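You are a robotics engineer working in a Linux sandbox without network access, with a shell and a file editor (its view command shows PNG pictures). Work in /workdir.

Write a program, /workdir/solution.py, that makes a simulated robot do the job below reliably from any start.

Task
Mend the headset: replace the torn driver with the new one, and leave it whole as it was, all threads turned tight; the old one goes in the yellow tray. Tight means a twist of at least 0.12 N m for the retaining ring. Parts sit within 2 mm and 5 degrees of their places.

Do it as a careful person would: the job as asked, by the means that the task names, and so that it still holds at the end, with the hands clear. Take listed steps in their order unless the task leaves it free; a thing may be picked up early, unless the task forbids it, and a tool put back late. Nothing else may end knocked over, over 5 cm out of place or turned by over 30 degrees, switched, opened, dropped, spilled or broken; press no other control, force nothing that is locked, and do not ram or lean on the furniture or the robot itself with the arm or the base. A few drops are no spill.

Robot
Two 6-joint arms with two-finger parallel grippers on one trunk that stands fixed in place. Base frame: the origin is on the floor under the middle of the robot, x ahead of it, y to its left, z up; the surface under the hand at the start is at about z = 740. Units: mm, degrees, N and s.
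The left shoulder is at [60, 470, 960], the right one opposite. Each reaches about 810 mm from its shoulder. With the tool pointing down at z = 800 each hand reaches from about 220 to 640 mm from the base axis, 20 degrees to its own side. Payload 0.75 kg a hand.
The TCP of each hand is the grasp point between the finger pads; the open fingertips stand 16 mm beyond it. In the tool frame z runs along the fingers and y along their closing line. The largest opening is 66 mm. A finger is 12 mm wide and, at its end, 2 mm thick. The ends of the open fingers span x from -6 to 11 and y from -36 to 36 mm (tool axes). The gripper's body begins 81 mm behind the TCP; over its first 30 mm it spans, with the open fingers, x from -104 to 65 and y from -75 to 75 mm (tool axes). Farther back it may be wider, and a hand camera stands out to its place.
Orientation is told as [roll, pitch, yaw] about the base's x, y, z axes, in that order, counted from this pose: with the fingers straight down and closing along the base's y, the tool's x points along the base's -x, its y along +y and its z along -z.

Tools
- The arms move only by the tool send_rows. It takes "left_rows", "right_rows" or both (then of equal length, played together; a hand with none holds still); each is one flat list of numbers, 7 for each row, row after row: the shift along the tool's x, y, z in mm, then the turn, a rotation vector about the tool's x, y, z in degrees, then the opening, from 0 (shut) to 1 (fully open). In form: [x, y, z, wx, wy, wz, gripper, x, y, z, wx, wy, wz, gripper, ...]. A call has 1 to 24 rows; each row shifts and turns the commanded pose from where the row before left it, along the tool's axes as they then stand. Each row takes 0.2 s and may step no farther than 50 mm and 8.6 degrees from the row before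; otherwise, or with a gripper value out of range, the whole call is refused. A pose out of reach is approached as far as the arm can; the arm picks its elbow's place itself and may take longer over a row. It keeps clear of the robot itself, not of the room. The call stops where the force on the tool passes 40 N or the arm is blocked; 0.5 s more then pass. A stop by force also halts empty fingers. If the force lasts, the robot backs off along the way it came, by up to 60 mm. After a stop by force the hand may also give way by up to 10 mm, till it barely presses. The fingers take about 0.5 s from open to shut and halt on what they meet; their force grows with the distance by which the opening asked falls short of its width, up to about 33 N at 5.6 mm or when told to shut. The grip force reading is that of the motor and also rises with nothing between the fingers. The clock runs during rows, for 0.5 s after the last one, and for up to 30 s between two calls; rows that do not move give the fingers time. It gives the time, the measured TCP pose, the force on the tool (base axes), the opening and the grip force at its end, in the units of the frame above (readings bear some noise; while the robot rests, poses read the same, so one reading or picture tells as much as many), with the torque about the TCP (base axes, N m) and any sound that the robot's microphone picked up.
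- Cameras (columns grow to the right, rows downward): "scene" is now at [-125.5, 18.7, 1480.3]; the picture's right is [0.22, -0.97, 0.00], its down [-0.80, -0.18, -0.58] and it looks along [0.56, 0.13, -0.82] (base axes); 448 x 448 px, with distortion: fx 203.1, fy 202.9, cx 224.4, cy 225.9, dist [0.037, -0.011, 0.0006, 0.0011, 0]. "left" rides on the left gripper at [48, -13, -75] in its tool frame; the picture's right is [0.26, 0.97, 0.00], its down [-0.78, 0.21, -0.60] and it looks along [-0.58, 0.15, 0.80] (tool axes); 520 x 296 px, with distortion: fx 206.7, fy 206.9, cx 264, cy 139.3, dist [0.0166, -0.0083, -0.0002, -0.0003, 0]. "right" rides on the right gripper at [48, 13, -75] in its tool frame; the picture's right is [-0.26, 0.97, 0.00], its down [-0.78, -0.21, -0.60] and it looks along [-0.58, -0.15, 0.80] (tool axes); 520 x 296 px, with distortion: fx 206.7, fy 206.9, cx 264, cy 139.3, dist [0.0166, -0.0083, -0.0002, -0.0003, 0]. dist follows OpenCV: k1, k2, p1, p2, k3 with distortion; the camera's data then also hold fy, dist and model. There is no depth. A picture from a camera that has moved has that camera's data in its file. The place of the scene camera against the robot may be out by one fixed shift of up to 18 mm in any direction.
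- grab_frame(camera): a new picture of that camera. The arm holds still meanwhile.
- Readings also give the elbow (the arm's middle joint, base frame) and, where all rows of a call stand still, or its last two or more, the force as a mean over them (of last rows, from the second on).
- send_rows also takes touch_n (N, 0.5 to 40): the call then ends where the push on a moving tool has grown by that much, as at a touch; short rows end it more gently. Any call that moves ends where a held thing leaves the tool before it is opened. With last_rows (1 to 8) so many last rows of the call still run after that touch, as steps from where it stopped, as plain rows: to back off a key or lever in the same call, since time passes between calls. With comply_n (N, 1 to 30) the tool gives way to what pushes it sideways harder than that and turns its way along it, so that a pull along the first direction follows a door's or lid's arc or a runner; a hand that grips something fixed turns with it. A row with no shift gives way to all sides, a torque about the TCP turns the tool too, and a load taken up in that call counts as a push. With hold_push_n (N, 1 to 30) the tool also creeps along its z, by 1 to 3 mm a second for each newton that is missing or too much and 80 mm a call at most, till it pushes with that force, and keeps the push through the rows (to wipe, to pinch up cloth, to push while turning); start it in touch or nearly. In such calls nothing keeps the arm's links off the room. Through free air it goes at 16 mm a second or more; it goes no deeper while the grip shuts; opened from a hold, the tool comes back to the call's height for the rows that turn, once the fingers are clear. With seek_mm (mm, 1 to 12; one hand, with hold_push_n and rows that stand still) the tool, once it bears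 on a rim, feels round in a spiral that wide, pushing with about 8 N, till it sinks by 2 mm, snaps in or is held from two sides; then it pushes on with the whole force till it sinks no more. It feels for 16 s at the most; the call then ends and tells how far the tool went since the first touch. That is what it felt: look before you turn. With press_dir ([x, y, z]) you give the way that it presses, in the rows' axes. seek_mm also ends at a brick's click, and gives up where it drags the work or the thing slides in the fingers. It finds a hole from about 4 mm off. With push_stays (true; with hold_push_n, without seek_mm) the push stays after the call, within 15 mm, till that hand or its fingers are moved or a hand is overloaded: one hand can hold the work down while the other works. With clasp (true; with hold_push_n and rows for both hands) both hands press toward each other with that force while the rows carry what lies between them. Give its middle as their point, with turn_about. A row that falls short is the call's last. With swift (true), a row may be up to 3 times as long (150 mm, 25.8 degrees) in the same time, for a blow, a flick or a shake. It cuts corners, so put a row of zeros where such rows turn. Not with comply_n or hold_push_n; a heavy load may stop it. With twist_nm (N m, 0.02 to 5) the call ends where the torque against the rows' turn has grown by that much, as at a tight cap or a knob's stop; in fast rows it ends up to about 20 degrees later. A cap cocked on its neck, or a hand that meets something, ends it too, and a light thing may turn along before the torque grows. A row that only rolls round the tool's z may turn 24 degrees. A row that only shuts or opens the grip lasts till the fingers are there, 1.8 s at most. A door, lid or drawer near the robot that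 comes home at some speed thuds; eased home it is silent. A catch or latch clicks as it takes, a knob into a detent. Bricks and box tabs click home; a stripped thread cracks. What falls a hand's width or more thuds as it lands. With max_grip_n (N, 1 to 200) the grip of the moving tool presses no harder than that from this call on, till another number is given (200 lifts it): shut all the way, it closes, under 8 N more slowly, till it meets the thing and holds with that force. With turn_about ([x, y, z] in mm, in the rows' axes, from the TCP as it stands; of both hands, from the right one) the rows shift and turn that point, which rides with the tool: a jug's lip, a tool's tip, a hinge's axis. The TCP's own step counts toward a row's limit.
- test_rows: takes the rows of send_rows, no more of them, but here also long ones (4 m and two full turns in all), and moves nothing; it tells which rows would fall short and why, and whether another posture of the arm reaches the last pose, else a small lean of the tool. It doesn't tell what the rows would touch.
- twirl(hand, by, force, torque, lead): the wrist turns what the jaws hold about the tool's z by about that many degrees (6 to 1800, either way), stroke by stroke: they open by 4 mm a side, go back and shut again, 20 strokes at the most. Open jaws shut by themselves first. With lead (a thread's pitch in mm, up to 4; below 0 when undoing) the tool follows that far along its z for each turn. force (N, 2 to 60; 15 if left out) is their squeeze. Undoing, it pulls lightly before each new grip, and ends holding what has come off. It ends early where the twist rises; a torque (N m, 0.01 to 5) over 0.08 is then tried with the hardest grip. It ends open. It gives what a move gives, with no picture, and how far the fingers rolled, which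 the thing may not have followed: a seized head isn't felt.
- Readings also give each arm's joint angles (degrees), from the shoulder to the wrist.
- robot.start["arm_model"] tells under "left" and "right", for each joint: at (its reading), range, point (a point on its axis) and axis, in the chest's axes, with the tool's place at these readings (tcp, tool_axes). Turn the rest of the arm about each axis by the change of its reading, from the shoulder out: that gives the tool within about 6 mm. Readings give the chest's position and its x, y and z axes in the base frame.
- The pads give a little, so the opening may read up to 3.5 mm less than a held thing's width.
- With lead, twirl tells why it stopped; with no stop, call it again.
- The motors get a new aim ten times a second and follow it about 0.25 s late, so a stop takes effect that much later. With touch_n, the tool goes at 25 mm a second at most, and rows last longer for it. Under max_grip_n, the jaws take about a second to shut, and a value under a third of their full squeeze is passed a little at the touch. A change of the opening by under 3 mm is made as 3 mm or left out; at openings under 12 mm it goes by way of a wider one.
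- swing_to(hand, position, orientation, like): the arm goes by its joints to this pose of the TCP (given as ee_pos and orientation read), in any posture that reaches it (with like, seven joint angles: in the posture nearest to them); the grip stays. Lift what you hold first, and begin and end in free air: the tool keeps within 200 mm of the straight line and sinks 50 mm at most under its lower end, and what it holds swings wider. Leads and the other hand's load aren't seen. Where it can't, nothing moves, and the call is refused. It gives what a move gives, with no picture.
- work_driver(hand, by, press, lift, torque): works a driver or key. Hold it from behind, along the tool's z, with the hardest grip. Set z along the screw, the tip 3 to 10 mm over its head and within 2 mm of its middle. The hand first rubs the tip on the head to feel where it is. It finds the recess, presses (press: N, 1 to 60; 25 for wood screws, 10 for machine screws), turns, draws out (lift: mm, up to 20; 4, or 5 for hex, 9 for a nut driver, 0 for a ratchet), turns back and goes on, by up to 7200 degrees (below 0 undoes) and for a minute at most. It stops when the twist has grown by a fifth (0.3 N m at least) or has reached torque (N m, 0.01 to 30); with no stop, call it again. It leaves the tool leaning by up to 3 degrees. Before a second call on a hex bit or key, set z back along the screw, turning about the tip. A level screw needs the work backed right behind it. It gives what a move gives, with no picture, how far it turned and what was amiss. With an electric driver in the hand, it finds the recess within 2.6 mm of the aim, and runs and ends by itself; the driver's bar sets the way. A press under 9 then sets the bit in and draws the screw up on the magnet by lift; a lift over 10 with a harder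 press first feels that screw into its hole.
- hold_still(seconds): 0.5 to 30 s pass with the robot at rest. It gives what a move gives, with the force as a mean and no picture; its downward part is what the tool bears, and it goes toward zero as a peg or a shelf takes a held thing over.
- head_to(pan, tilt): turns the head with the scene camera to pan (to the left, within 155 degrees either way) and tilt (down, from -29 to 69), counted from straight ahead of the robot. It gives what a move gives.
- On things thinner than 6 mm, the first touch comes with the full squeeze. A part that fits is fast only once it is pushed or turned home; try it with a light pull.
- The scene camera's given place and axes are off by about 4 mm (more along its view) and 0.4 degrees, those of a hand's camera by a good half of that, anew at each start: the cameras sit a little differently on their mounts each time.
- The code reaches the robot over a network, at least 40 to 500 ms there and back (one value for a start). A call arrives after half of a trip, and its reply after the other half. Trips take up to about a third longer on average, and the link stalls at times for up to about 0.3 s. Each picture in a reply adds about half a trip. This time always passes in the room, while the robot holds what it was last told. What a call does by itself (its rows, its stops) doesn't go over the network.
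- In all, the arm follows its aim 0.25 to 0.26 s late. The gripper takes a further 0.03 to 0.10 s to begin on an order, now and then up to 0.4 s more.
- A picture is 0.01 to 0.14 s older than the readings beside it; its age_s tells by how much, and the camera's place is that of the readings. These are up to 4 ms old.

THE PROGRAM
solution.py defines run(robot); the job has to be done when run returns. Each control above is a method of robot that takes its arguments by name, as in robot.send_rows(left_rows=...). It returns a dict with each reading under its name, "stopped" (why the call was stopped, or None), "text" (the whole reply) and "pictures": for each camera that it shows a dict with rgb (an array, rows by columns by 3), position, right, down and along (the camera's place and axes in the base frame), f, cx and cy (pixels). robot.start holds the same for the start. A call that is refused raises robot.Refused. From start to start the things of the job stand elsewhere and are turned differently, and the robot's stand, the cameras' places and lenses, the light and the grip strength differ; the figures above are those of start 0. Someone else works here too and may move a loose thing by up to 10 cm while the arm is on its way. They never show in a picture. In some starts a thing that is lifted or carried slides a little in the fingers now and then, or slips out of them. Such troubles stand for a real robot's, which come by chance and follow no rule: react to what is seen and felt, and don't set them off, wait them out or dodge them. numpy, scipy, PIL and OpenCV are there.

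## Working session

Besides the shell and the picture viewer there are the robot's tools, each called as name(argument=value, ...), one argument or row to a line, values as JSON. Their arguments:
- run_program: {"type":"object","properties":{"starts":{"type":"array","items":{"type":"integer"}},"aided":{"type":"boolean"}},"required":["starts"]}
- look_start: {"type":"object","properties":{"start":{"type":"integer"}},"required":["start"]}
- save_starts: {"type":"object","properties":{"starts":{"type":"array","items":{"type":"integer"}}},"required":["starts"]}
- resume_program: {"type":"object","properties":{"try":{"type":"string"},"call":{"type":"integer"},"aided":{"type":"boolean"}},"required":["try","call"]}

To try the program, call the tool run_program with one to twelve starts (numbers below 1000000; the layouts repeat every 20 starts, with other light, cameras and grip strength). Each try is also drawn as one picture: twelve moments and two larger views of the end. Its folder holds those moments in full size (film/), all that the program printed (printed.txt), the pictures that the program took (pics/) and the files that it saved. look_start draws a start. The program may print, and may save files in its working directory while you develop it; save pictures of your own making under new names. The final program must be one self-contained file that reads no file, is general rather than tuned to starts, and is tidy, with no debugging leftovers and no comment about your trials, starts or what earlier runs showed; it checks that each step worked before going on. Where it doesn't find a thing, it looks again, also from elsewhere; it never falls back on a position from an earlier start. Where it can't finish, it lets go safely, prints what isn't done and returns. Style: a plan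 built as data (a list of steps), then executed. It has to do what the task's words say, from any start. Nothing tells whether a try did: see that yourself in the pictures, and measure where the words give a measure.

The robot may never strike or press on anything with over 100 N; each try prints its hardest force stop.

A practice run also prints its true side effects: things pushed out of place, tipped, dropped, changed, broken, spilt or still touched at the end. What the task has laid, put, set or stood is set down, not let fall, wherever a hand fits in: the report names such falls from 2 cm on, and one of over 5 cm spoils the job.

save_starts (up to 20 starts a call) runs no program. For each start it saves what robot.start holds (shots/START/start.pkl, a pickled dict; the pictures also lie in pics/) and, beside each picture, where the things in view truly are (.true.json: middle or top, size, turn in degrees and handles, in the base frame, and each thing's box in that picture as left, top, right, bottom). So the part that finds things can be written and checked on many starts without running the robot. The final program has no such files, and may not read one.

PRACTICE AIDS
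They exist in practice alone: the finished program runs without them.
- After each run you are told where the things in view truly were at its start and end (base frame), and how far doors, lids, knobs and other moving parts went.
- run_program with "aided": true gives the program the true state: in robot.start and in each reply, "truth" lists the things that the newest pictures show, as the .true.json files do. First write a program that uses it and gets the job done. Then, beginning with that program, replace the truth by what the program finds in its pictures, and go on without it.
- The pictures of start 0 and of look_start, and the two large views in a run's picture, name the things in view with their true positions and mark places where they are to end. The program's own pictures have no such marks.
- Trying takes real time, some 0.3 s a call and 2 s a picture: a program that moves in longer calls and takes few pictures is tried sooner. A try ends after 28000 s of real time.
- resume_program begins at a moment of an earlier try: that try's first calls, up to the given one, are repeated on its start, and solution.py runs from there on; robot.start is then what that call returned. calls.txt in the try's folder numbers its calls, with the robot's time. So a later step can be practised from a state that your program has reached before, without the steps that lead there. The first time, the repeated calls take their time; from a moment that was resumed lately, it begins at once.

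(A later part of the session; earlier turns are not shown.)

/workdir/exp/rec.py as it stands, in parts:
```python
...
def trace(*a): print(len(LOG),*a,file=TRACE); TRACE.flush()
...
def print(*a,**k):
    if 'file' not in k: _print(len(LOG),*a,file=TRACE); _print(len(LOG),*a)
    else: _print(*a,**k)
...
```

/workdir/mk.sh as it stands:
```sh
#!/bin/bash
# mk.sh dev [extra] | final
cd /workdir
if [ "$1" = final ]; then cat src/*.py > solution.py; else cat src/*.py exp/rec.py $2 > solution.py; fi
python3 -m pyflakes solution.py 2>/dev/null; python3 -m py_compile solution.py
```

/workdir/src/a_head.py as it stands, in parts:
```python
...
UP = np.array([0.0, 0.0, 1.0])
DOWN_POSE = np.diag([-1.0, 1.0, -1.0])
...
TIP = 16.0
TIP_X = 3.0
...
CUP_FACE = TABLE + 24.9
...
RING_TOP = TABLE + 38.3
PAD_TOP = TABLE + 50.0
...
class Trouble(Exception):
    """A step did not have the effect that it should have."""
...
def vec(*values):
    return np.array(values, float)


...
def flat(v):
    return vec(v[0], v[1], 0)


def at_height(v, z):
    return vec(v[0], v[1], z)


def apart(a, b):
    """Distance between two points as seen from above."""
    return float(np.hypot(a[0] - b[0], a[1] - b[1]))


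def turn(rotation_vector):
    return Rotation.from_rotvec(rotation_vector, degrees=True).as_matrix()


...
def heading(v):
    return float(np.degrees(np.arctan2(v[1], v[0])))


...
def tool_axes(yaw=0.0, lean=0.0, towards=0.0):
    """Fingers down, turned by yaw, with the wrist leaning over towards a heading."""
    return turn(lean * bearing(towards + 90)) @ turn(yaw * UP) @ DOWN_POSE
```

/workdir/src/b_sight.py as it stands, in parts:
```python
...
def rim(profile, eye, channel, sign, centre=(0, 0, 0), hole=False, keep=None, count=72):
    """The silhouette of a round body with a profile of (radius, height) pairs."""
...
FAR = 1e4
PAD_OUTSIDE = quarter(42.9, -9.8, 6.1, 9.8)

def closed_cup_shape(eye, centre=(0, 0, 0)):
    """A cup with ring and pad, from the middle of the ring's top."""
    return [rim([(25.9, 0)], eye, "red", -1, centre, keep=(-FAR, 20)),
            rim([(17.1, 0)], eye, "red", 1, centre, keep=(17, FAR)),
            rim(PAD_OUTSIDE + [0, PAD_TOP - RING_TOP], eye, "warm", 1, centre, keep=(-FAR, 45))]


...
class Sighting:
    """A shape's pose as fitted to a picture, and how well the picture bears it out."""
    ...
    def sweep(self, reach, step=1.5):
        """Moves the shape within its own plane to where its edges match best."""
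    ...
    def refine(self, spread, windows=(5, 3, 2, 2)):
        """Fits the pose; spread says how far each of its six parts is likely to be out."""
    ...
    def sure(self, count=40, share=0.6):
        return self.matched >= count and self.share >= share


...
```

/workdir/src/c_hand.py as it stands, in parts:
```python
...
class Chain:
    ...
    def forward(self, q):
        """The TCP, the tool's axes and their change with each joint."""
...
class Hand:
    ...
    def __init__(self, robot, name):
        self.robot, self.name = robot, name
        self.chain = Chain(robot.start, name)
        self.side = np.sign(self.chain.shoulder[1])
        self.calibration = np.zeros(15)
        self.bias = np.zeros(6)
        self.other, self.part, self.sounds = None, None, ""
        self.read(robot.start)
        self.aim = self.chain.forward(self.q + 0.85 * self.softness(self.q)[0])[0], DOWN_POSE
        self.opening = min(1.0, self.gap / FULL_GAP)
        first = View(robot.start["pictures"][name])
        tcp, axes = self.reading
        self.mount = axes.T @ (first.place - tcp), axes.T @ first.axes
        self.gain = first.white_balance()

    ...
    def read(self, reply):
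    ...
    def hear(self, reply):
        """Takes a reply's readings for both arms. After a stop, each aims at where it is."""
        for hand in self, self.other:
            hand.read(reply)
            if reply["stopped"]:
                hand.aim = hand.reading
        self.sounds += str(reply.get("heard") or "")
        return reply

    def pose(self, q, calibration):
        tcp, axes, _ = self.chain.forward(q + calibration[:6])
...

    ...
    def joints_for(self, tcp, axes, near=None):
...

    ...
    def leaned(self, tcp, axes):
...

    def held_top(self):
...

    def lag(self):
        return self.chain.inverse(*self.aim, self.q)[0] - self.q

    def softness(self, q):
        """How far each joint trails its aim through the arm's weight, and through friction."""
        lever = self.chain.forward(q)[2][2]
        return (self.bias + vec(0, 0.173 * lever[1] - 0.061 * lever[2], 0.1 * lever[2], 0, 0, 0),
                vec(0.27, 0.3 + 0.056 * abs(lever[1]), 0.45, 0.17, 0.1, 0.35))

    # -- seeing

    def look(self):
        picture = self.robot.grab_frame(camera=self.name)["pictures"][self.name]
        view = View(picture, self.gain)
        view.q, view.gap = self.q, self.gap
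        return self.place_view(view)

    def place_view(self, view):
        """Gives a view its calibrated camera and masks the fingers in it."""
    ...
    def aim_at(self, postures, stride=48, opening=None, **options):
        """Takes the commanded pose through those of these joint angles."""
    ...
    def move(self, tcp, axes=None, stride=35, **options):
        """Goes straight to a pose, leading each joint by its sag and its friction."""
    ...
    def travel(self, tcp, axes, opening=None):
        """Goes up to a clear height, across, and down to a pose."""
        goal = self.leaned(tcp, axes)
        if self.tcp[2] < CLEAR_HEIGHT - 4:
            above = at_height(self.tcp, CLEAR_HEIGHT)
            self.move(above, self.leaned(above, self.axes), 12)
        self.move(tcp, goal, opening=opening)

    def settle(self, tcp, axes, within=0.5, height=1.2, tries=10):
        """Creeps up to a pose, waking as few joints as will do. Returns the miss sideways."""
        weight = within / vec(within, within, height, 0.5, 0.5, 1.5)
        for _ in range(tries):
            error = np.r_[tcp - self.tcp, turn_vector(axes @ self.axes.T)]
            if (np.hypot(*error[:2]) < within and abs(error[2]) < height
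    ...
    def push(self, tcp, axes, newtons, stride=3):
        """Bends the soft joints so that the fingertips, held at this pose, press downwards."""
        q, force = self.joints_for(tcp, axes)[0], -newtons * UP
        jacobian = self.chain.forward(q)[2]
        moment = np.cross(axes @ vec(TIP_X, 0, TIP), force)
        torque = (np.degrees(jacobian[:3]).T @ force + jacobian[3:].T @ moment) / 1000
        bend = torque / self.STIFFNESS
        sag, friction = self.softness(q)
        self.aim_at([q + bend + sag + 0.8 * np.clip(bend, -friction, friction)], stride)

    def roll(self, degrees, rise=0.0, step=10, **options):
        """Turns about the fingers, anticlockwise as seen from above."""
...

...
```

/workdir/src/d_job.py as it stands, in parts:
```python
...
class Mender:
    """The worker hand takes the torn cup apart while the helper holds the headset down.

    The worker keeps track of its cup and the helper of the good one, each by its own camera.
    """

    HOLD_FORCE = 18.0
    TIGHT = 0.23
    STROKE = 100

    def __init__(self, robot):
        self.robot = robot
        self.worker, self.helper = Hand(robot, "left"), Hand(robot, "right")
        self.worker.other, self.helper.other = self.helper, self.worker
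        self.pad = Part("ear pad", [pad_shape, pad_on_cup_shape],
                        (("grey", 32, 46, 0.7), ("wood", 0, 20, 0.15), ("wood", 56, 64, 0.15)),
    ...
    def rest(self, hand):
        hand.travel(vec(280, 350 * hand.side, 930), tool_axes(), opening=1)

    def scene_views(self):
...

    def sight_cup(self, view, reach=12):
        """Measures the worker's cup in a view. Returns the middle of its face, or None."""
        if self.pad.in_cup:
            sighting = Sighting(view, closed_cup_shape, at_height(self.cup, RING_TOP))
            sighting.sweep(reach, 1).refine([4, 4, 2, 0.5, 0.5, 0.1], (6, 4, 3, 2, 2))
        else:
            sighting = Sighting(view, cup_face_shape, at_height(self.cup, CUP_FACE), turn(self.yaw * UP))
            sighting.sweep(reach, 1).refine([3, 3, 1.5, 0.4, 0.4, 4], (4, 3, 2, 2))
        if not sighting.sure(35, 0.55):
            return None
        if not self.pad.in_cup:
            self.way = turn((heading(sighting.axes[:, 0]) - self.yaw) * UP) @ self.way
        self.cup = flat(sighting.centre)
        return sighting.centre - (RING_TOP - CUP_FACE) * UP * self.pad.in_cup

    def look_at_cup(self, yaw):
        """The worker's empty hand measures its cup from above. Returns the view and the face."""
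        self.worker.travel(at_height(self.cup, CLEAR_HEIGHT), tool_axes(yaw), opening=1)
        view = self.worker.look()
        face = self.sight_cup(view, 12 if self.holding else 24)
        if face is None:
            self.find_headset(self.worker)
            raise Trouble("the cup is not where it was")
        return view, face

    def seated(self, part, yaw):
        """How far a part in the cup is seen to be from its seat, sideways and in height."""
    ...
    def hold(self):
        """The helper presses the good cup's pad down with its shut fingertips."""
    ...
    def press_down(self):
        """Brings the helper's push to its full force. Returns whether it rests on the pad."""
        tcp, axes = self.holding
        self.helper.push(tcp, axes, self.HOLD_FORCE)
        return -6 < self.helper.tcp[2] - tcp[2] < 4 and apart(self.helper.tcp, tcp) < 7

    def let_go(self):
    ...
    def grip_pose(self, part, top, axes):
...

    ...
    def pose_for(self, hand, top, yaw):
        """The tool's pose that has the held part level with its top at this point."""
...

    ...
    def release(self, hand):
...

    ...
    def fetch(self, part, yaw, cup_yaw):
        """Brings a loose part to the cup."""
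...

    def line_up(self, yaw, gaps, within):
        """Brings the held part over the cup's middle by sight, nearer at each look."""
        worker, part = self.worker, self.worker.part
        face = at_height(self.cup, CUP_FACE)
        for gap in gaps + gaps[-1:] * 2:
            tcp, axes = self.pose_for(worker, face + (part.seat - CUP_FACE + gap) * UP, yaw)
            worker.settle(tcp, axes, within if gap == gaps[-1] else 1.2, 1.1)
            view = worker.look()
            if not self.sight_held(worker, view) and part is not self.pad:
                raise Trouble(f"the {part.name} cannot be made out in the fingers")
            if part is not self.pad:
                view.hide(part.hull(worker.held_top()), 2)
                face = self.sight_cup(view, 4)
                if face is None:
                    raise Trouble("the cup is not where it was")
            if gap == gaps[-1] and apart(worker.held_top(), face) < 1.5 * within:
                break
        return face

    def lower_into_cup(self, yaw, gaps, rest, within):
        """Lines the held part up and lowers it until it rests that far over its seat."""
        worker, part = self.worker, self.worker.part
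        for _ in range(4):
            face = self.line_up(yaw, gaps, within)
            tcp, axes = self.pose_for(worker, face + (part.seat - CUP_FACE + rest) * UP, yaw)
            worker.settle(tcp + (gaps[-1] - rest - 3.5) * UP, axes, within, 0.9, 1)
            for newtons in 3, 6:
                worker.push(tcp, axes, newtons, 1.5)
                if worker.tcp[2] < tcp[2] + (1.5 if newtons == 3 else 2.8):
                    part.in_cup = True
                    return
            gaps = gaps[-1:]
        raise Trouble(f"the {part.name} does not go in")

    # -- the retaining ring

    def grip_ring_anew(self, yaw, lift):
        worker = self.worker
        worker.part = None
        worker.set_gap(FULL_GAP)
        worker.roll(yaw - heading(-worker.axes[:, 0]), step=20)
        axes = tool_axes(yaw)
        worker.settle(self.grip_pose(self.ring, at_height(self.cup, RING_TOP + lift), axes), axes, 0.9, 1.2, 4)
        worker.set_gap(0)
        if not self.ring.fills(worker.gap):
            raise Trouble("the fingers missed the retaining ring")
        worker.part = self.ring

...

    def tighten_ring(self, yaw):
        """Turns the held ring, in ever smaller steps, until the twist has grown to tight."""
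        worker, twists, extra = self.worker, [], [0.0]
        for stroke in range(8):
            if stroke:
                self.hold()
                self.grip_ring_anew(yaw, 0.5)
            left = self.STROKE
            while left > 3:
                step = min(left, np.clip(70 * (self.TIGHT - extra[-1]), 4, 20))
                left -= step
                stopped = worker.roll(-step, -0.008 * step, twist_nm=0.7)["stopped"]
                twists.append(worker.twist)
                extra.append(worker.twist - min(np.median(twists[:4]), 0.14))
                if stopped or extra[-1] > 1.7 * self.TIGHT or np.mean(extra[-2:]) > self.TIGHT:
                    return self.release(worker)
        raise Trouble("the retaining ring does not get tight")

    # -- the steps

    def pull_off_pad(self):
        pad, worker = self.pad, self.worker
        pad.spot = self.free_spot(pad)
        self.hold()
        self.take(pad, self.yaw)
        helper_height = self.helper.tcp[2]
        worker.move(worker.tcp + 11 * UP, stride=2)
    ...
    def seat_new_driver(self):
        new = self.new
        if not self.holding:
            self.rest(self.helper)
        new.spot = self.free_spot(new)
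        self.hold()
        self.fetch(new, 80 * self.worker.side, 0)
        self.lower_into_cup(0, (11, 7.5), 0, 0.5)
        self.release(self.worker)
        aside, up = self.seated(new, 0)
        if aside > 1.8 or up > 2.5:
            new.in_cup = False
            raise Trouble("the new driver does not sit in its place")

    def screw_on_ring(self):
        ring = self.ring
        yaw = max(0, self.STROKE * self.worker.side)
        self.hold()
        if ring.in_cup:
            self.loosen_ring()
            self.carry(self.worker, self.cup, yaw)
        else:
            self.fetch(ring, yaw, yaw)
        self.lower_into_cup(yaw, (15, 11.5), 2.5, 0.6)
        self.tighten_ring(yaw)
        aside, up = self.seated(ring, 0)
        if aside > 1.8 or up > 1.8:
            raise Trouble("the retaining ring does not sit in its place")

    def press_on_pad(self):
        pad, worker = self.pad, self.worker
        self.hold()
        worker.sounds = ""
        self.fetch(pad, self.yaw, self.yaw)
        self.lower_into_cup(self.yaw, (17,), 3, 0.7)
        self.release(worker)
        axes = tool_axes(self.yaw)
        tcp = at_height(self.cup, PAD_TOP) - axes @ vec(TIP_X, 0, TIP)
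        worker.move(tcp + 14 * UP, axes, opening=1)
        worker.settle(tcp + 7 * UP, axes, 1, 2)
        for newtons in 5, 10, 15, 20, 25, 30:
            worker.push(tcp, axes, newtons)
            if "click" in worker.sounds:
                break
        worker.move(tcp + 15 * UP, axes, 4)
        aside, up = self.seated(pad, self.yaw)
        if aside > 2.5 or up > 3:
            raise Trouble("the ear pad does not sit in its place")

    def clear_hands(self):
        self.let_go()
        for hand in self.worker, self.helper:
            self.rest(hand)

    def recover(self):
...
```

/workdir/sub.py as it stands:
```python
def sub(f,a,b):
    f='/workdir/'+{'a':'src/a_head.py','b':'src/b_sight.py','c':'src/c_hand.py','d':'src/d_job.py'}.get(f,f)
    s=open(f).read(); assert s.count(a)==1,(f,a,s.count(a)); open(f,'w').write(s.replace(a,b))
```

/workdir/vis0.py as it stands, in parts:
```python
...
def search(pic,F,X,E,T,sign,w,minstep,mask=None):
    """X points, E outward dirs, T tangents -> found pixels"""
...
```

```bash
cd /workdir && python3 - <<'E'
from sub import sub
sub('c','''        self.aim = self.chain.forward(self.q + 0.85 * self.softness(self.q)[0])[0], DOWN_POSE
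''','''        self.aim = self.resting_aim()[0], DOWN_POSE
''')
sub('c','''                hand.aim = hand.reading
''','''                hand.aim = hand.resting_aim()
''')
sub('c','''    # -- seeing
''','''    def resting_aim(self):
        """The commanded pose that just keeps the arm where it is."""
        return self.chain.forward(self.q + 0.85 * self.softness(self.q)[0])[:2]

    # -- seeing
''')
sub('c','''        """Goes up to a clear height, across, and down to a pose."""''','''        """Goes up to a clear height and on to a pose in free air.

        A wide miss there means that the commanded pose has been lost track of.
        """''')
sub('c','''        self.move(tcp, goal, opening=opening)

''','''        self.move(tcp, goal, opening=opening)
        if np.linalg.norm(self.tcp - tcp) > 8:
            lead = self.q + self.lag() - self.joints_for(tcp, goal)[0]
            self.aim = self.chain.forward(self.q + lead)[:2]
            self.move(tcp, goal)

''')
sub('c','''        self.aim_at([q + bend + sag + 0.8 * np.clip(bend, -friction, friction)], stride)
''','''        drag = friction * np.clip((q + bend - self.q) / 0.3, -1, 1)
        self.aim_at([q + bend + sag + 0.9 * drag], stride)
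''')
sub('d','''        return -6 < self.helper.tcp[2] - tcp[2] < 4 and apart(self.helper.tcp, tcp) < 7
''','''        miss = self.helper.tcp - tcp
        return -6 < miss[2] < 4 and np.hypot(*miss[:2]) < 7 and self.helper.force[2] > 10
''')
sub('b','''def closed_cup_shape(eye, centre=(0, 0, 0)):
    """A cup with ring and pad, from the middle of the ring's top."""
    return [rim([(25.9, 0)], eye, "red", -1, centre, keep=(-FAR, 20)),
            rim([(17.1, 0)], eye, "red", 1, centre, keep=(17, FAR)),
            rim(PAD_OUTSIDE + [0, PAD_TOP - RING_TOP], eye, "warm", 1, centre, keep=(-FAR, 45))]
''','''def ring_in_pad_shape(eye, centre=(0, 0, 0)):
    return [rim([(25.9, 0)], eye, "red", -1, centre, keep=(-FAR, 20)),
            rim([(17.1, 0)], eye, "red", 1, centre, keep=(17, FAR))]


def closed_cup_shape(eye, centre=(0, 0, 0)):
    """A cup with ring and pad, from the middle of the ring's top."""
    return ring_in_pad_shape(eye, centre) + [
        rim(PAD_OUTSIDE + [0, PAD_TOP - RING_TOP], eye, "warm", 1, centre, keep=(-FAR, 45))]
''')
s=open('src/d_job.py').read()
a=s.index('    def sight_cup'); b=s.index('    def look_at_cup')
s=s[:a]+'''    def sight_cup(self, view, reach):
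        """Measures the worker's cup in a view. Returns the middle of its face, or None."""
        if not self.pad.in_cup:
            sighting = Sighting(view, cup_face_shape, at_height(self.cup, CUP_FACE), turn(self.yaw * UP))
            if sighting.sweep(reach, 1).refine([3, 3, 1.5, 0.4, 0.4, 4], (4, 3, 2, 2)).sure(35, 0.55):
                self.way = turn((heading(sighting.axes[:, 0]) - self.yaw) * UP) @ self.way
                self.cup = flat(sighting.centre)
                return sighting.centre
        if self.ring.in_cup:
            shape = closed_cup_shape if self.pad.in_cup else ring_in_pad_shape
            sighting = Sighting(view, shape, at_height(self.cup, RING_TOP))
            if sighting.sweep(reach, 1).refine([4, 4, 2, 0.5, 0.5, 0.1], (6, 4, 3, 2, 2)).sure(30, 0.55):
                self.cup = flat(sighting.centre)
                return sighting.centre - (RING_TOP - CUP_FACE) * UP
        return None

'''+s[b:]
a=s.index('    def lower_into_cup'); b=s.index('    # -- the retaining ring')
s=s[:a]+'''    def lower_into_cup(self, yaw, gaps, rest, play):
        """Lowers the held part until it rests that far over its seat, within that much play.

        Where it lands on the rim, it is slid towards the middle under a light push.
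        """
        worker, part = self.worker, self.worker.part
        for _ in range(4):
            top = self.line_up(yaw, gaps) + (part.seat - CUP_FACE + rest) * UP
            tcp, axes = self.pose_for(worker, top, yaw)
            worker.move(tcp + 2 * UP, axes, 2.5)
            for _ in range(5):
                worker.push(tcp, axes, 3, 1.5)
                miss = worker.held_top() - top
                if miss[2] < 1.8 and np.hypot(*miss[:2]) < play:
                    return
                if np.hypot(*miss[:2]) > 5:
                    break
                tcp = tcp - 0.7 * flat(miss)
            worker.move(at_height(worker.tcp, tcp[2] + gaps[-1] - rest), stride=3)
            gaps = gaps[-1:]
        raise Trouble(f"the {part.name} does not go in")

'''+s[b:]
a=s.index('    def press_on_pad'); b=s.index('    def clear_hands')
s=s[:a]+'''    def press_on_pad(self):
        pad, worker = self.pad, self.worker
        self.hold()
        worker.sounds = ""
        self.fetch(pad, self.yaw, self.yaw)
        self.lower_into_cup(self.yaw, (17,), 1.5, 0.9)
        self.release(worker)
        if self.seated(pad, self.yaw)[0] > 2.2:
            raise Trouble("the ear pad lies beside its place")
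        axes = tool_axes(self.yaw)
        axes = worker.leaned(at_height(self.cup, PAD_TOP + 20), axes)
        tcp = at_height(self.cup, PAD_TOP) - axes @ vec(TIP_X, 0, TIP)
        worker.move(tcp + 12 * UP, axes, 8)
        worker.settle(tcp + 6 * UP, axes, 1, 2)
        for newtons in 4, 10, 15, 19, 22, 25:
            worker.push(tcp, axes, newtons)
            if "snap" in worker.sounds or worker.force[2] > 32:
                break
        worker.move(tcp + 15 * UP, axes, 4)
        aside, up = self.seated(pad, self.yaw)
        if "snap" not in worker.sounds or aside > 2 or up > 2:
            raise Trouble("the ear pad has not snapped on")
        pad.in_cup = True

'''+s[b:]
open('src/d_job.py','w').write(s)
sub('d','''    def line_up(self, yaw, gaps, within):''','''    def line_up(self, yaw, gaps, within=0.6):''')
sub('d','''        self.lower_into_cup(0, (11, 7.5), 0, 0.5)
        self.release(self.worker)
        aside, up = self.seated(new, 0)
        if aside > 1.8 or up > 2.5:
            new.in_cup = False
            raise''','''        self.lower_into_cup(0, (11, 7.5), 0, 2.5)
        self.release(self.worker)
        aside, up = self.seated(new, 0)
        if aside > 1.8 or up > 2.5:
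            raise''')
sub('d','''        self.lower_into_cup(yaw, (15, 11.5), 2.5, 0.6)
''','''        self.lower_into_cup(yaw, (15, 11.5), 2.5, 2.5)
        ring.in_cup = True
''')
sub('d','''        axes = tool_axes(yaw)
        worker.settle(self.grip_pose(self.ring, at_height(self.cup, RING_TOP + lift), axes), axes, 0.9, 1.2, 4)
''','''        top = at_height(self.cup, RING_TOP + lift)
        axes = worker.leaned(top + 26 * UP, tool_axes(yaw))
        tcp = self.grip_pose(self.ring, top, axes)
        if worker.settle(tcp, axes, 0.9, 1.2, 8) > 3 or abs(worker.tcp[2] - tcp[2]) > 3:
            raise Trouble("the fingers do not get round the retaining ring")
''')
sub('d','''        hand.travel(vec(280, 350 * hand.side, 930), tool_axes(), opening=1)
''','''        place = vec(280, 350 * hand.side, 930)
        if np.linalg.norm(hand.tcp - place) > 15:
            hand.travel(place, tool_axes(), opening=1)
''')
E
./mk.sh dev
```

```text
(no output)
```

run_program(
  starts=[3,1,0,2,4,5],
  aided=true,
)

```text
start 3: the program ran to its end; ended at 323 s after 278 calls; force stops 0; side effects: none; picture: runs/015_start3/film.png
truly, at the start (base frame, mm): studio headset middle [413.0, 36.0, 753.0], turned -94.0 degrees; new driver middle [424.0, 265.0, 754.0], turned -78.0 degrees; good driver middle [342.0, -21.0, 767.0], turned -94.0 degrees; retaining ring middle [350.0, 102.0, 771.0], turned -94.0 degrees; ear pad middle [350.0, 102.0, 777.0], turned -94.0 degrees; retaining ring middle [342.0, -21.0, 771.0], turned -94.0 degrees; ear pad middle [342.0, -21.0, 777.0], turned -94.0 degrees; torn driver middle [350.0, 102.0, 767.0], turned -94.0 degrees; scrap top [392.0, -200.0, 744.0], turned -97.0 degrees; yellow tray middle [392.0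, -200.0, 754.0], turned -97.0 degrees; blue spares tray middle [424.0, 265.0, 745.0], turned -78.0 degrees; headset leaflet middle [734.0, 50.0, 873.0], turned -77.0 degrees
truly, at the end (base frame, mm): studio headset middle [413.0, 36.0, 753.0], turned -94.0 degrees; new driver middle [351.0, 102.0, 767.0], turned -158.0 degrees; good driver middle [343.0, -22.0, 767.0], turned -94.0 degrees; retaining ring middle [351.0, 102.0, 771.0], turned 122.0 degrees; ear pad middle [351.0, 102.0, 777.0], turned -97.0 degrees; retaining ring middle [343.0, -22.0, 771.0], turned -94.0 degrees; ear pad middle [343.0, -22.0, 777.0], turned -94.0 degrees; torn driver middle [390.0, -201.0, 752.0], turned -100.0 degrees; scrap top [392.0, -200.0, 744.0], turned -97.0 degrees; blue spares tray middle [423.0, 266.0, 745.0], turned -78.0 degrees; yellow tray middle [392.0, -200.0, 754.0], turned -97.0 degrees; orange plug middle [301.0, -621.0, 746.0], turned 0.0 degrees; orange plug middle [341.0, -621.0, 746.0], turned 0.0 degrees; red plug middle [375.0, -621.0, 746.0], turned 0.0 degrees; red plug middle [415.0, -621.0, 746.0], turned 0.0 degrees; yellow plug middle [449.0, -621.0, 746.0], turned 0.0 degrees
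1 done: find the headset and the trays
10 done: calibrate the working arm
18 done: calibrate the helping arm
45 done: pull off the ear pad
82 done: unscrew the retaining ring
110 done: take out the torn driver
142 done: put the torn driver in the yellow tray
185 done: seat the new driver
230 done: screw the retaining ring tight
274 done: press the ear pad on
278 done: take the hands away
278 the headset is mended

start 1: the program ran to its end; ended at 436 s after 348 calls; force stops 0; side effects: none; picture: runs/015_start1/film.png
truly, at the start (base frame, mm): studio headset middle [506.0, -45.0, 753.0], turned -98.0 degrees; new driver middle [469.0, 218.0, 754.0], turned -112.0 degrees; good driver middle [431.0, -98.0, 767.0], turned -98.0 degrees; retaining ring middle [448.0, 25.0, 771.0], turned -98.0 degrees; ear pad middle [448.0, 25.0, 777.0], turned -98.0 degrees; retaining ring middle [431.0, -98.0, 771.0], turned -98.0 degrees; ear pad middle [431.0, -98.0, 777.0], turned -98.0 degrees; torn driver middle [448.0, 25.0, 767.0], turned -98.0 degrees; scrap top [523.0, -299.0, 744.0], turned -110.0 degrees; blue spares tray middle [469.0, 218.0, 745.0], turned -112.0 degrees; yellow tray middle [523.0, -299.0, 754.0], turned -110.0 degrees
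truly, at the end (base frame, mm): studio headset middle [505.0, -45.0, 753.0], turned -97.0 degrees; new driver middle [446.0, 25.0, 767.0], turned 166.0 degrees; good driver middle [431.0, -98.0, 767.0], turned -97.0 degrees; retaining ring middle [446.0, 25.0, 771.0], turned 113.0 degrees; ear pad middle [446.0, 25.0, 777.0], turned -100.0 degrees; retaining ring middle [431.0, -98.0, 771.0], turned -97.0 degrees; ear pad middle [431.0, -98.0, 777.0], turned -97.0 degrees; torn driver middle [519.0, -297.0, 752.0], turned -80.0 degrees; scrap top [523.0, -299.0, 744.0], turned -110.0 degrees; blue spares tray middle [470.0, 218.0, 745.0], turned -112.0 degrees; yellow tray middle [523.0, -299.0, 754.0], turned -110.0 degrees; orange plug middle [351.0, -671.0, 746.0], turned 0.0 degrees; orange plug middle [391.0, -671.0, 746.0], turned 0.0 degrees; red plug middle [425.0, -671.0, 746.0], turned 0.0 degrees; red plug middle [465.0, -671.0, 746.0], turned 0.0 degrees; yellow plug middle [499.0, -671.0, 746.0], turned 0.0 degrees
1 done: find the headset and the trays
10 done: calibrate the working arm
18 done: calibrate the helping arm
49 done: pull off the ear pad
98 done: unscrew the retaining ring
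134 done: take out the torn driver
172 done: put the torn driver in the yellow tray
218 done: seat the new driver
301 done: screw the retaining ring tight
344 done: press the ear pad on
348 done: take the hands away
348 the headset is mended

start 0: the program ran to its end; ended at 398 s after 290 calls; force stops 0; side effects: none; picture: runs/015_start0/film.png
truly, at the start (base frame, mm): studio headset middle [453.0, 65.0, 753.0], turned -104.0 degrees; new driver middle [514.0, 335.0, 754.0], turned 156.0 degrees; good driver middle [373.0, 21.0, 767.0], turned -104.0 degrees; retaining ring middle [403.0, 142.0, 771.0], turned -104.0 degrees; ear pad middle [403.0, 142.0, 777.0], turned -104.0 degrees; retaining ring middle [373.0, 21.0, 771.0], turned -104.0 degrees; ear pad middle [373.0, 21.0, 777.0], turned -104.0 degrees; torn driver middle [403.0, 142.0, 767.0], turned -104.0 degrees; scrap top [449.0, -178.0, 744.0], turned -80.0 degrees; yellow tray middle [449.0, -178.0, 754.0], turned -80.0 degrees; blue spares tray middle [501.0, 303.0, 745.0], turned -71.0 degrees
truly, at the end (base frame, mm): studio headset middle [452.0, 69.0, 753.0], turned -103.0 degrees; new driver middle [400.0, 144.0, 767.0], turned 77.0 degrees; good driver middle [373.0, 24.0, 767.0], turned -103.0 degrees; retaining ring middle [401.0, 144.0, 771.0], turned 115.0 degrees; ear pad middle [401.0, 144.0, 777.0], turned -103.0 degrees; retaining ring middle [373.0, 23.0, 771.0], turned -103.0 degrees; ear pad middle [373.0, 23.0, 777.0], turned -103.0 degrees; torn driver middle [449.0, -182.0, 752.0], turned -95.0 degrees; scrap top [449.0, -178.0, 744.0], turned -80.0 degrees; blue spares tray middle [501.0, 303.0, 745.0], turned -71.0 degrees; yellow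 tray middle [449.0, -178.0, 754.0], turned -80.0 degrees; orange plug middle [351.0, -571.0, 746.0], turned 0.0 degrees; orange plug middle [391.0, -571.0, 746.0], turned 0.0 degrees; red plug middle [425.0, -571.0, 746.0], turned 0.0 degrees; red plug middle [465.0, -571.0, 746.0], turned 0.0 degrees; yellow plug middle [539.0, -571.0, 746.0], turned 0.0 degrees
1 done: find the headset and the trays
10 done: calibrate the working arm
18 done: calibrate the helping arm
45 done: pull off the ear pad
83 done: unscrew the retaining ring
114 done: take out the torn driver
141 done: put the torn driver in the yellow tray
191 done: seat the new driver
245 done: screw the retaining ring tight
286 done: press the ear pad on
290 done: take the hands away
290 the headset is mended

start 2: the program ran to its end; ended at 341 s after 304 calls; force stops 0; side effects: none; picture: runs/015_start2/film.png
truly, at the start (base frame, mm): studio headset middle [395.0, 36.0, 753.0], turned -90.0 degrees; new driver middle [352.0, 286.0, 754.0], turned 146.0 degrees; good driver middle [328.0, -26.0, 767.0], turned -90.0 degrees; retaining ring middle [328.0, 98.0, 771.0], turned -90.0 degrees; ear pad middle [328.0, 98.0, 777.0], turned -90.0 degrees; retaining ring middle [328.0, -26.0, 771.0], turned -90.0 degrees; ear pad middle [328.0, -26.0, 777.0], turned -90.0 degrees; torn driver middle [328.0, 98.0, 767.0], turned -90.0 degrees; scrap top [351.0, -171.0, 744.0], turned -80.0 degrees; yellow tray middle [351.0, -171.0, 754.0], turned -80.0 degrees; blue spares tray middle [326.0, 324.0, 745.0], turned -78.0 degrees; headset leaflet middle [674.0, 117.0, 873.0], turned -100.0 degrees
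truly, at the end (base frame, mm): studio headset middle [395.0, 36.0, 753.0], turned -90.0 degrees; new driver middle [327.0, 98.0, 767.0], turned -16.0 degrees; good driver middle [328.0, -27.0, 767.0], turned -90.0 degrees; retaining ring middle [327.0, 97.0, 771.0], turned 33.0 degrees; ear pad middle [327.0, 97.0, 777.0], turned -91.0 degrees; retaining ring middle [328.0, -27.0, 771.0], turned -90.0 degrees; ear pad middle [328.0, -27.0, 777.0], turned -90.0 degrees; torn driver middle [352.0, -174.0, 752.0], turned -79.0 degrees; scrap top [351.0, -171.0, 744.0], turned -80.0 degrees; blue spares tray middle [325.0, 324.0, 745.0], turned -78.0 degrees; yellow tray middle [351.0, -171.0, 754.0], turned -80.0 degrees; red plug middle [275.0, -571.0, 746.0], turned 0.0 degrees; orange plug middle [241.0, -571.0, 746.0], turned 0.0 degrees; red plug middle [315.0, -571.0, 746.0], turned 0.0 degrees; orange plug middle [201.0, -571.0, 746.0], turned 0.0 degrees; yellow plug middle [349.0, -571.0, 746.0], turned 0.0 degrees
1 done: find the headset and the trays
10 done: calibrate the working arm
18 done: calibrate the helping arm
48 done: pull off the ear pad
91 done: unscrew the retaining ring
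115 done: take out the torn driver
151 done: put the torn driver in the yellow tray
196 done: seat the new driver
265 done: screw the retaining ring tight
300 done: press the ear pad on
304 done: take the hands away
304 the headset is mended

start 4: the program ran to its end; ended at 362 s after 295 calls; force stops 0; side effects: none; picture: runs/015_start4/film.png
truly, at the start (base frame, mm): studio headset middle [414.0, -24.0, 753.0], turned -96.0 degrees; new driver middle [430.0, 236.0, 754.0], turned 58.0 degrees; good driver middle [341.0, -79.0, 767.0], turned -96.0 degrees; retaining ring middle [353.0, 44.0, 771.0], turned -96.0 degrees; ear pad middle [353.0, 44.0, 777.0], turned -96.0 degrees; retaining ring middle [341.0, -79.0, 771.0], turned -96.0 degrees; ear pad middle [341.0, -79.0, 777.0], turned -96.0 degrees; torn driver middle [353.0, 44.0, 767.0], turned -96.0 degrees; scrap top [476.0, -252.0, 744.0], turned -115.0 degrees; yellow tray middle [476.0, -252.0, 754.0], turned -115.0 degrees; headset leaflet middle [705.0, -60.0, 873.0], turned -84.0 degrees; blue spares tray middle [465.0, 226.0, 745.0], turned -119.0 degrees
truly, at the end (base frame, mm): studio headset middle [414.0, -24.0, 753.0], turned -95.0 degrees; new driver middle [353.0, 44.0, 767.0], turned -22.0 degrees; good driver middle [342.0, -79.0, 767.0], turned -95.0 degrees; retaining ring middle [353.0, 44.0, 771.0], turned 122.0 degrees; ear pad middle [353.0, 44.0, 777.0], turned -98.0 degrees; retaining ring middle [342.0, -79.0, 771.0], turned -95.0 degrees; ear pad middle [342.0, -79.0, 777.0], turned -95.0 degrees; torn driver middle [475.0, -249.0, 752.0], turned -122.0 degrees; scrap top [476.0, -252.0, 744.0], turned -115.0 degrees; blue spares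 tray middle [464.0, 227.0, 745.0], turned -119.0 degrees; yellow tray middle [476.0, -252.0, 754.0], turned -115.0 degrees; orange plug middle [301.0, -671.0, 746.0], turned 0.0 degrees; orange plug middle [341.0, -671.0, 746.0], turned 0.0 degrees; red plug middle [375.0, -671.0, 746.0], turned 0.0 degrees; red plug middle [415.0, -671.0, 746.0], turned 0.0 degrees; yellow plug middle [449.0, -671.0, 746.0], turned 0.0 degrees
1 done: find the headset and the trays
10 done: calibrate the working arm
18 done: calibrate the helping arm
49 done: pull off the ear pad
92 done: unscrew the retaining ring
121 done: take out the torn driver
154 done: put the torn driver in the yellow tray
196 done: seat the new driver
253 done: screw the retaining ring tight
291 done: press the ear pad on
295 done: take the hands away
295 the headset is mended

start 5: the program ran to its end; ended at 454 s after 357 calls; force stops 0; side effects: none; picture: runs/015_start5/film.png
truly, at the start (base frame, mm): studio headset middle [409.0, 80.0, 753.0], turned -79.0 degrees; new driver middle [447.0, 275.0, 754.0], turned -62.0 degrees; good driver middle [355.0, 7.0, 767.0], turned -79.0 degrees; retaining ring middle [332.0, 129.0, 771.0], turned -79.0 degrees; ear pad middle [332.0, 129.0, 777.0], turned -79.0 degrees; retaining ring middle [355.0, 7.0, 771.0], turned -79.0 degrees; ear pad middle [355.0, 7.0, 777.0], turned -79.0 degrees; torn driver middle [332.0, 129.0, 767.0], turned -79.0 degrees; scrap top [441.0, -148.0, 744.0], turned -91.0 degrees; yellow tray middle [441.0, -148.0, 754.0], turned -91.0 degrees; blue spares tray middle [465.0, 301.0, 745.0], turned -110.0 degrees; headset leaflet middle [708.0, 86.0, 873.0], turned -73.0 degrees
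truly, at the end (base frame, mm): studio headset middle [407.0, 83.0, 753.0], turned -80.0 degrees; new driver middle [330.0, 132.0, 767.0], turned -141.0 degrees; good driver middle [353.0, 9.0, 767.0], turned -79.0 degrees; retaining ring middle [330.0, 131.0, 771.0], turned 136.0 degrees; ear pad middle [330.0, 131.0, 777.0], turned -83.0 degrees; retaining ring middle [353.0, 9.0, 771.0], turned -80.0 degrees; ear pad middle [353.0, 9.0, 777.0], turned -80.0 degrees; torn driver middle [440.0, -147.0, 752.0], turned -81.0 degrees; scrap top [441.0, -148.0, 744.0], turned -91.0 degrees; blue spares tray middle [465.0, 301.0, 745.0], turned -110.0 degrees; orange plug middle [301.0, -571.0, 746.0], turned 0.0 degrees; orange plug middle [341.0, -571.0, 746.0], turned 0.0 degrees; red plug middle [375.0, -571.0, 746.0], turned 0.0 degrees; yellow tray middle [441.0, -148.0, 754.0], turned -91.0 degrees; red plug middle [415.0, -571.0, 746.0], turned 0.0 degrees; yellow plug middle [449.0, -571.0, 746.0], turned 0.0 degrees
1 done: find the headset and the trays
10 done: calibrate the working arm
18 done: calibrate the helping arm
45 done: pull off the ear pad
82 done: unscrew the retaining ring
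115 done: take out the torn driver
149 done: put the torn driver in the yellow tray
214 done: seat the new driver
283 done: screw the retaining ring tight
353 done: press the ear pad on
357 done: take the hands away
357 the headset is mended
```

```bash
cd /workdir && cat > tq.py <<'E'
import sys,re,glob
for f in sorted(glob.glob(f'runs/{sys.argv[1]}*/trace.txt')):
    out=[];tot=0;last=None
    for l in open(f):
        m=re.search(r'roll (-\d+) yaw (\S+) l p \[\s*(\S+)\s+(\S+)\s+(\S+)\s*\].*Tz (\S+)',l)
        if m: tot-=int(m[1]); out.append(f'{tot}:{int(round(float(m[6])*100))}'); z=m[5]
        if 'gap 0' in l and out and out[-1]!='|': out.append('|')
        m=re.search(r'seated retaining ring \((.*), np.float64\((.*)\)\)',l)
        if m: out.append('up %.2f'%float(m[2])); tot=0
    print(f.split('/')[1],*out)
E
python3 tq.py 015; python3 tq.py 014; for r in 015_start2 015_start3; do grep -n "look l" runs/$r/trace.txt | grep -o "^[0-9]*:[0-9]*\|reta[^ ]*" | paste - - | awk '{print $1,$2}' | uniq -f1 | tr '\n' ' '; echo; done
```

```text
015_start0 16:14 32:11 49:11 66:10 83:9 100:12 | 114:9 130:12 143:12 158:21 166:30 170:29 174:35 178:33 up -0.04 |
015_start1 16:5 32:12 46:12 62:11 77:14 92:8 100:16 | 115:10 134:14 151:17 165:27 173:34 177:34 181:52 up 0.50 |
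015_start2 16:13 32:12 48:12 64:19 76:18 89:12 99:21 | 110:10 128:9 147:11 165:14 180:18 192:5 200:15 | 214:8 234:12 252:11 271:32 275:26 283:88 up 0.67 |
015_start3 16:13 32:12 48:11 64:15 79:12 97:8 | 117:11 135:8 155:21 167:23 179:36 183:80 up 0.09 |
015_start4 16:14 32:12 49:19 62:14 78:14 94:14 100:9 | 119:10 137:4 157:16 172:29 178:41 182:70 up 0.33 |
015_start5 16:14 32:19 44:16 59:12 77:12 95:7 99:16 | 113:13 130:9 150:12 168:18 181:25 189:65 up 0.05 |
014_start1 16:13 30:14 43:9 60:11 76:15 91:14 100:10 | 116:15 132:12 149:10 167:13 183:10 200:8 | 220:7 240:15 254:13 269:26 274:35 278:37 up 0.66 |
014_start14 16:3 32:5 48:2 65:0 84:3 100:8 | 113:20 117:11 127:21 131:20 135:18 141:21 145:23 149:22 153:16 161:29 165:21 169:36 up 0.42 |
014_start3 16:10 32:5 50:11 66:11 82:6 101:9 | 119:17 131:13 147:17 158:19 170:32 174:32 178:35 182:39 up -0.06 |
014_start9 16:10 32:13 47:15 62:15 77:15 92:14 100:17 | 114:11 132:5 152:10 171:24 180:30 185:89 up 0.01 |
4:3 reta[328,98,771]/-90/0 105:87 reta[297,206,756]/-51/0 116:97 reta[299,205,747]/-48/0 241:221 reta[327,98,787]/-48/0 245:223 reta[326,98,783]/-47/0 280:265 reta[328,98,771]/33/0 303:284 reta[327,98,771]/33/0 
4:3 reta[350,102,771]/-94/0 71:41 reta[350,103,771]/-94/0 105:77 reta[291,237,757]/-57/0 116:88 reta[290,235,747]/-57/0 243:202 reta[351,101,787]/-57/0 247:205 reta[351,103,783]/-57/0 270:230 reta[351,103,771]/122/0 
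```

```bash
cd /workdir && python3 - <<'E'
from sub import sub
s=open('src/d_job.py').read()
a=s.index('    def tighten_ring'); b=s.index('    # -- the steps')
s=s[:a]+'''    def tighten_ring(self, yaw):
        """Turns the held ring, in ever smaller steps, until the twist has grown to tight.

        The twist of the first steps is that of the wrist's own friction and does not count.
        """
        worker, twists, extra = self.worker, [], 0.0
        for stroke in range(8):
            if stroke:
                self.hold()
                self.grip_ring_anew(yaw, 0.5)
            left = self.STROKE
            while left > 1.5:
                step = min(left, np.clip(18 - 75 * extra, 2, 18))
                left -= step
                stopped = worker.roll(-step, -0.008 * step, twist_nm=0.8)["stopped"]
                twists.append(worker.twist)
                extra = worker.twist - np.clip(np.median(twists[:5]), 0.1, 0.3)
                if stopped or extra > self.TIGHT:
                    return self.release(worker)
        raise Trouble("the retaining ring does not get tight")

'''+s[b:]
open('src/d_job.py','w').write(s)
sub('d','TIGHT = 0.23','TIGHT = 0.36')
E
./mk.sh dev; cat > res.py <<'E'
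import sys,glob,pickle,numpy as np
for d in sorted(glob.glob(f'runs/{sys.argv[1]}*')):
    print(d.split('/')[1],[l.strip()[:110] for l in open(d+'/printed.txt') if ('done:' not in l or 'not done' in l) and not l.startswith('truly')])
E
ls runs/015_start0
```

```text
calls.txt
film
film.png
log.pkl
pics
printed.txt
solution.py
trace.txt
```

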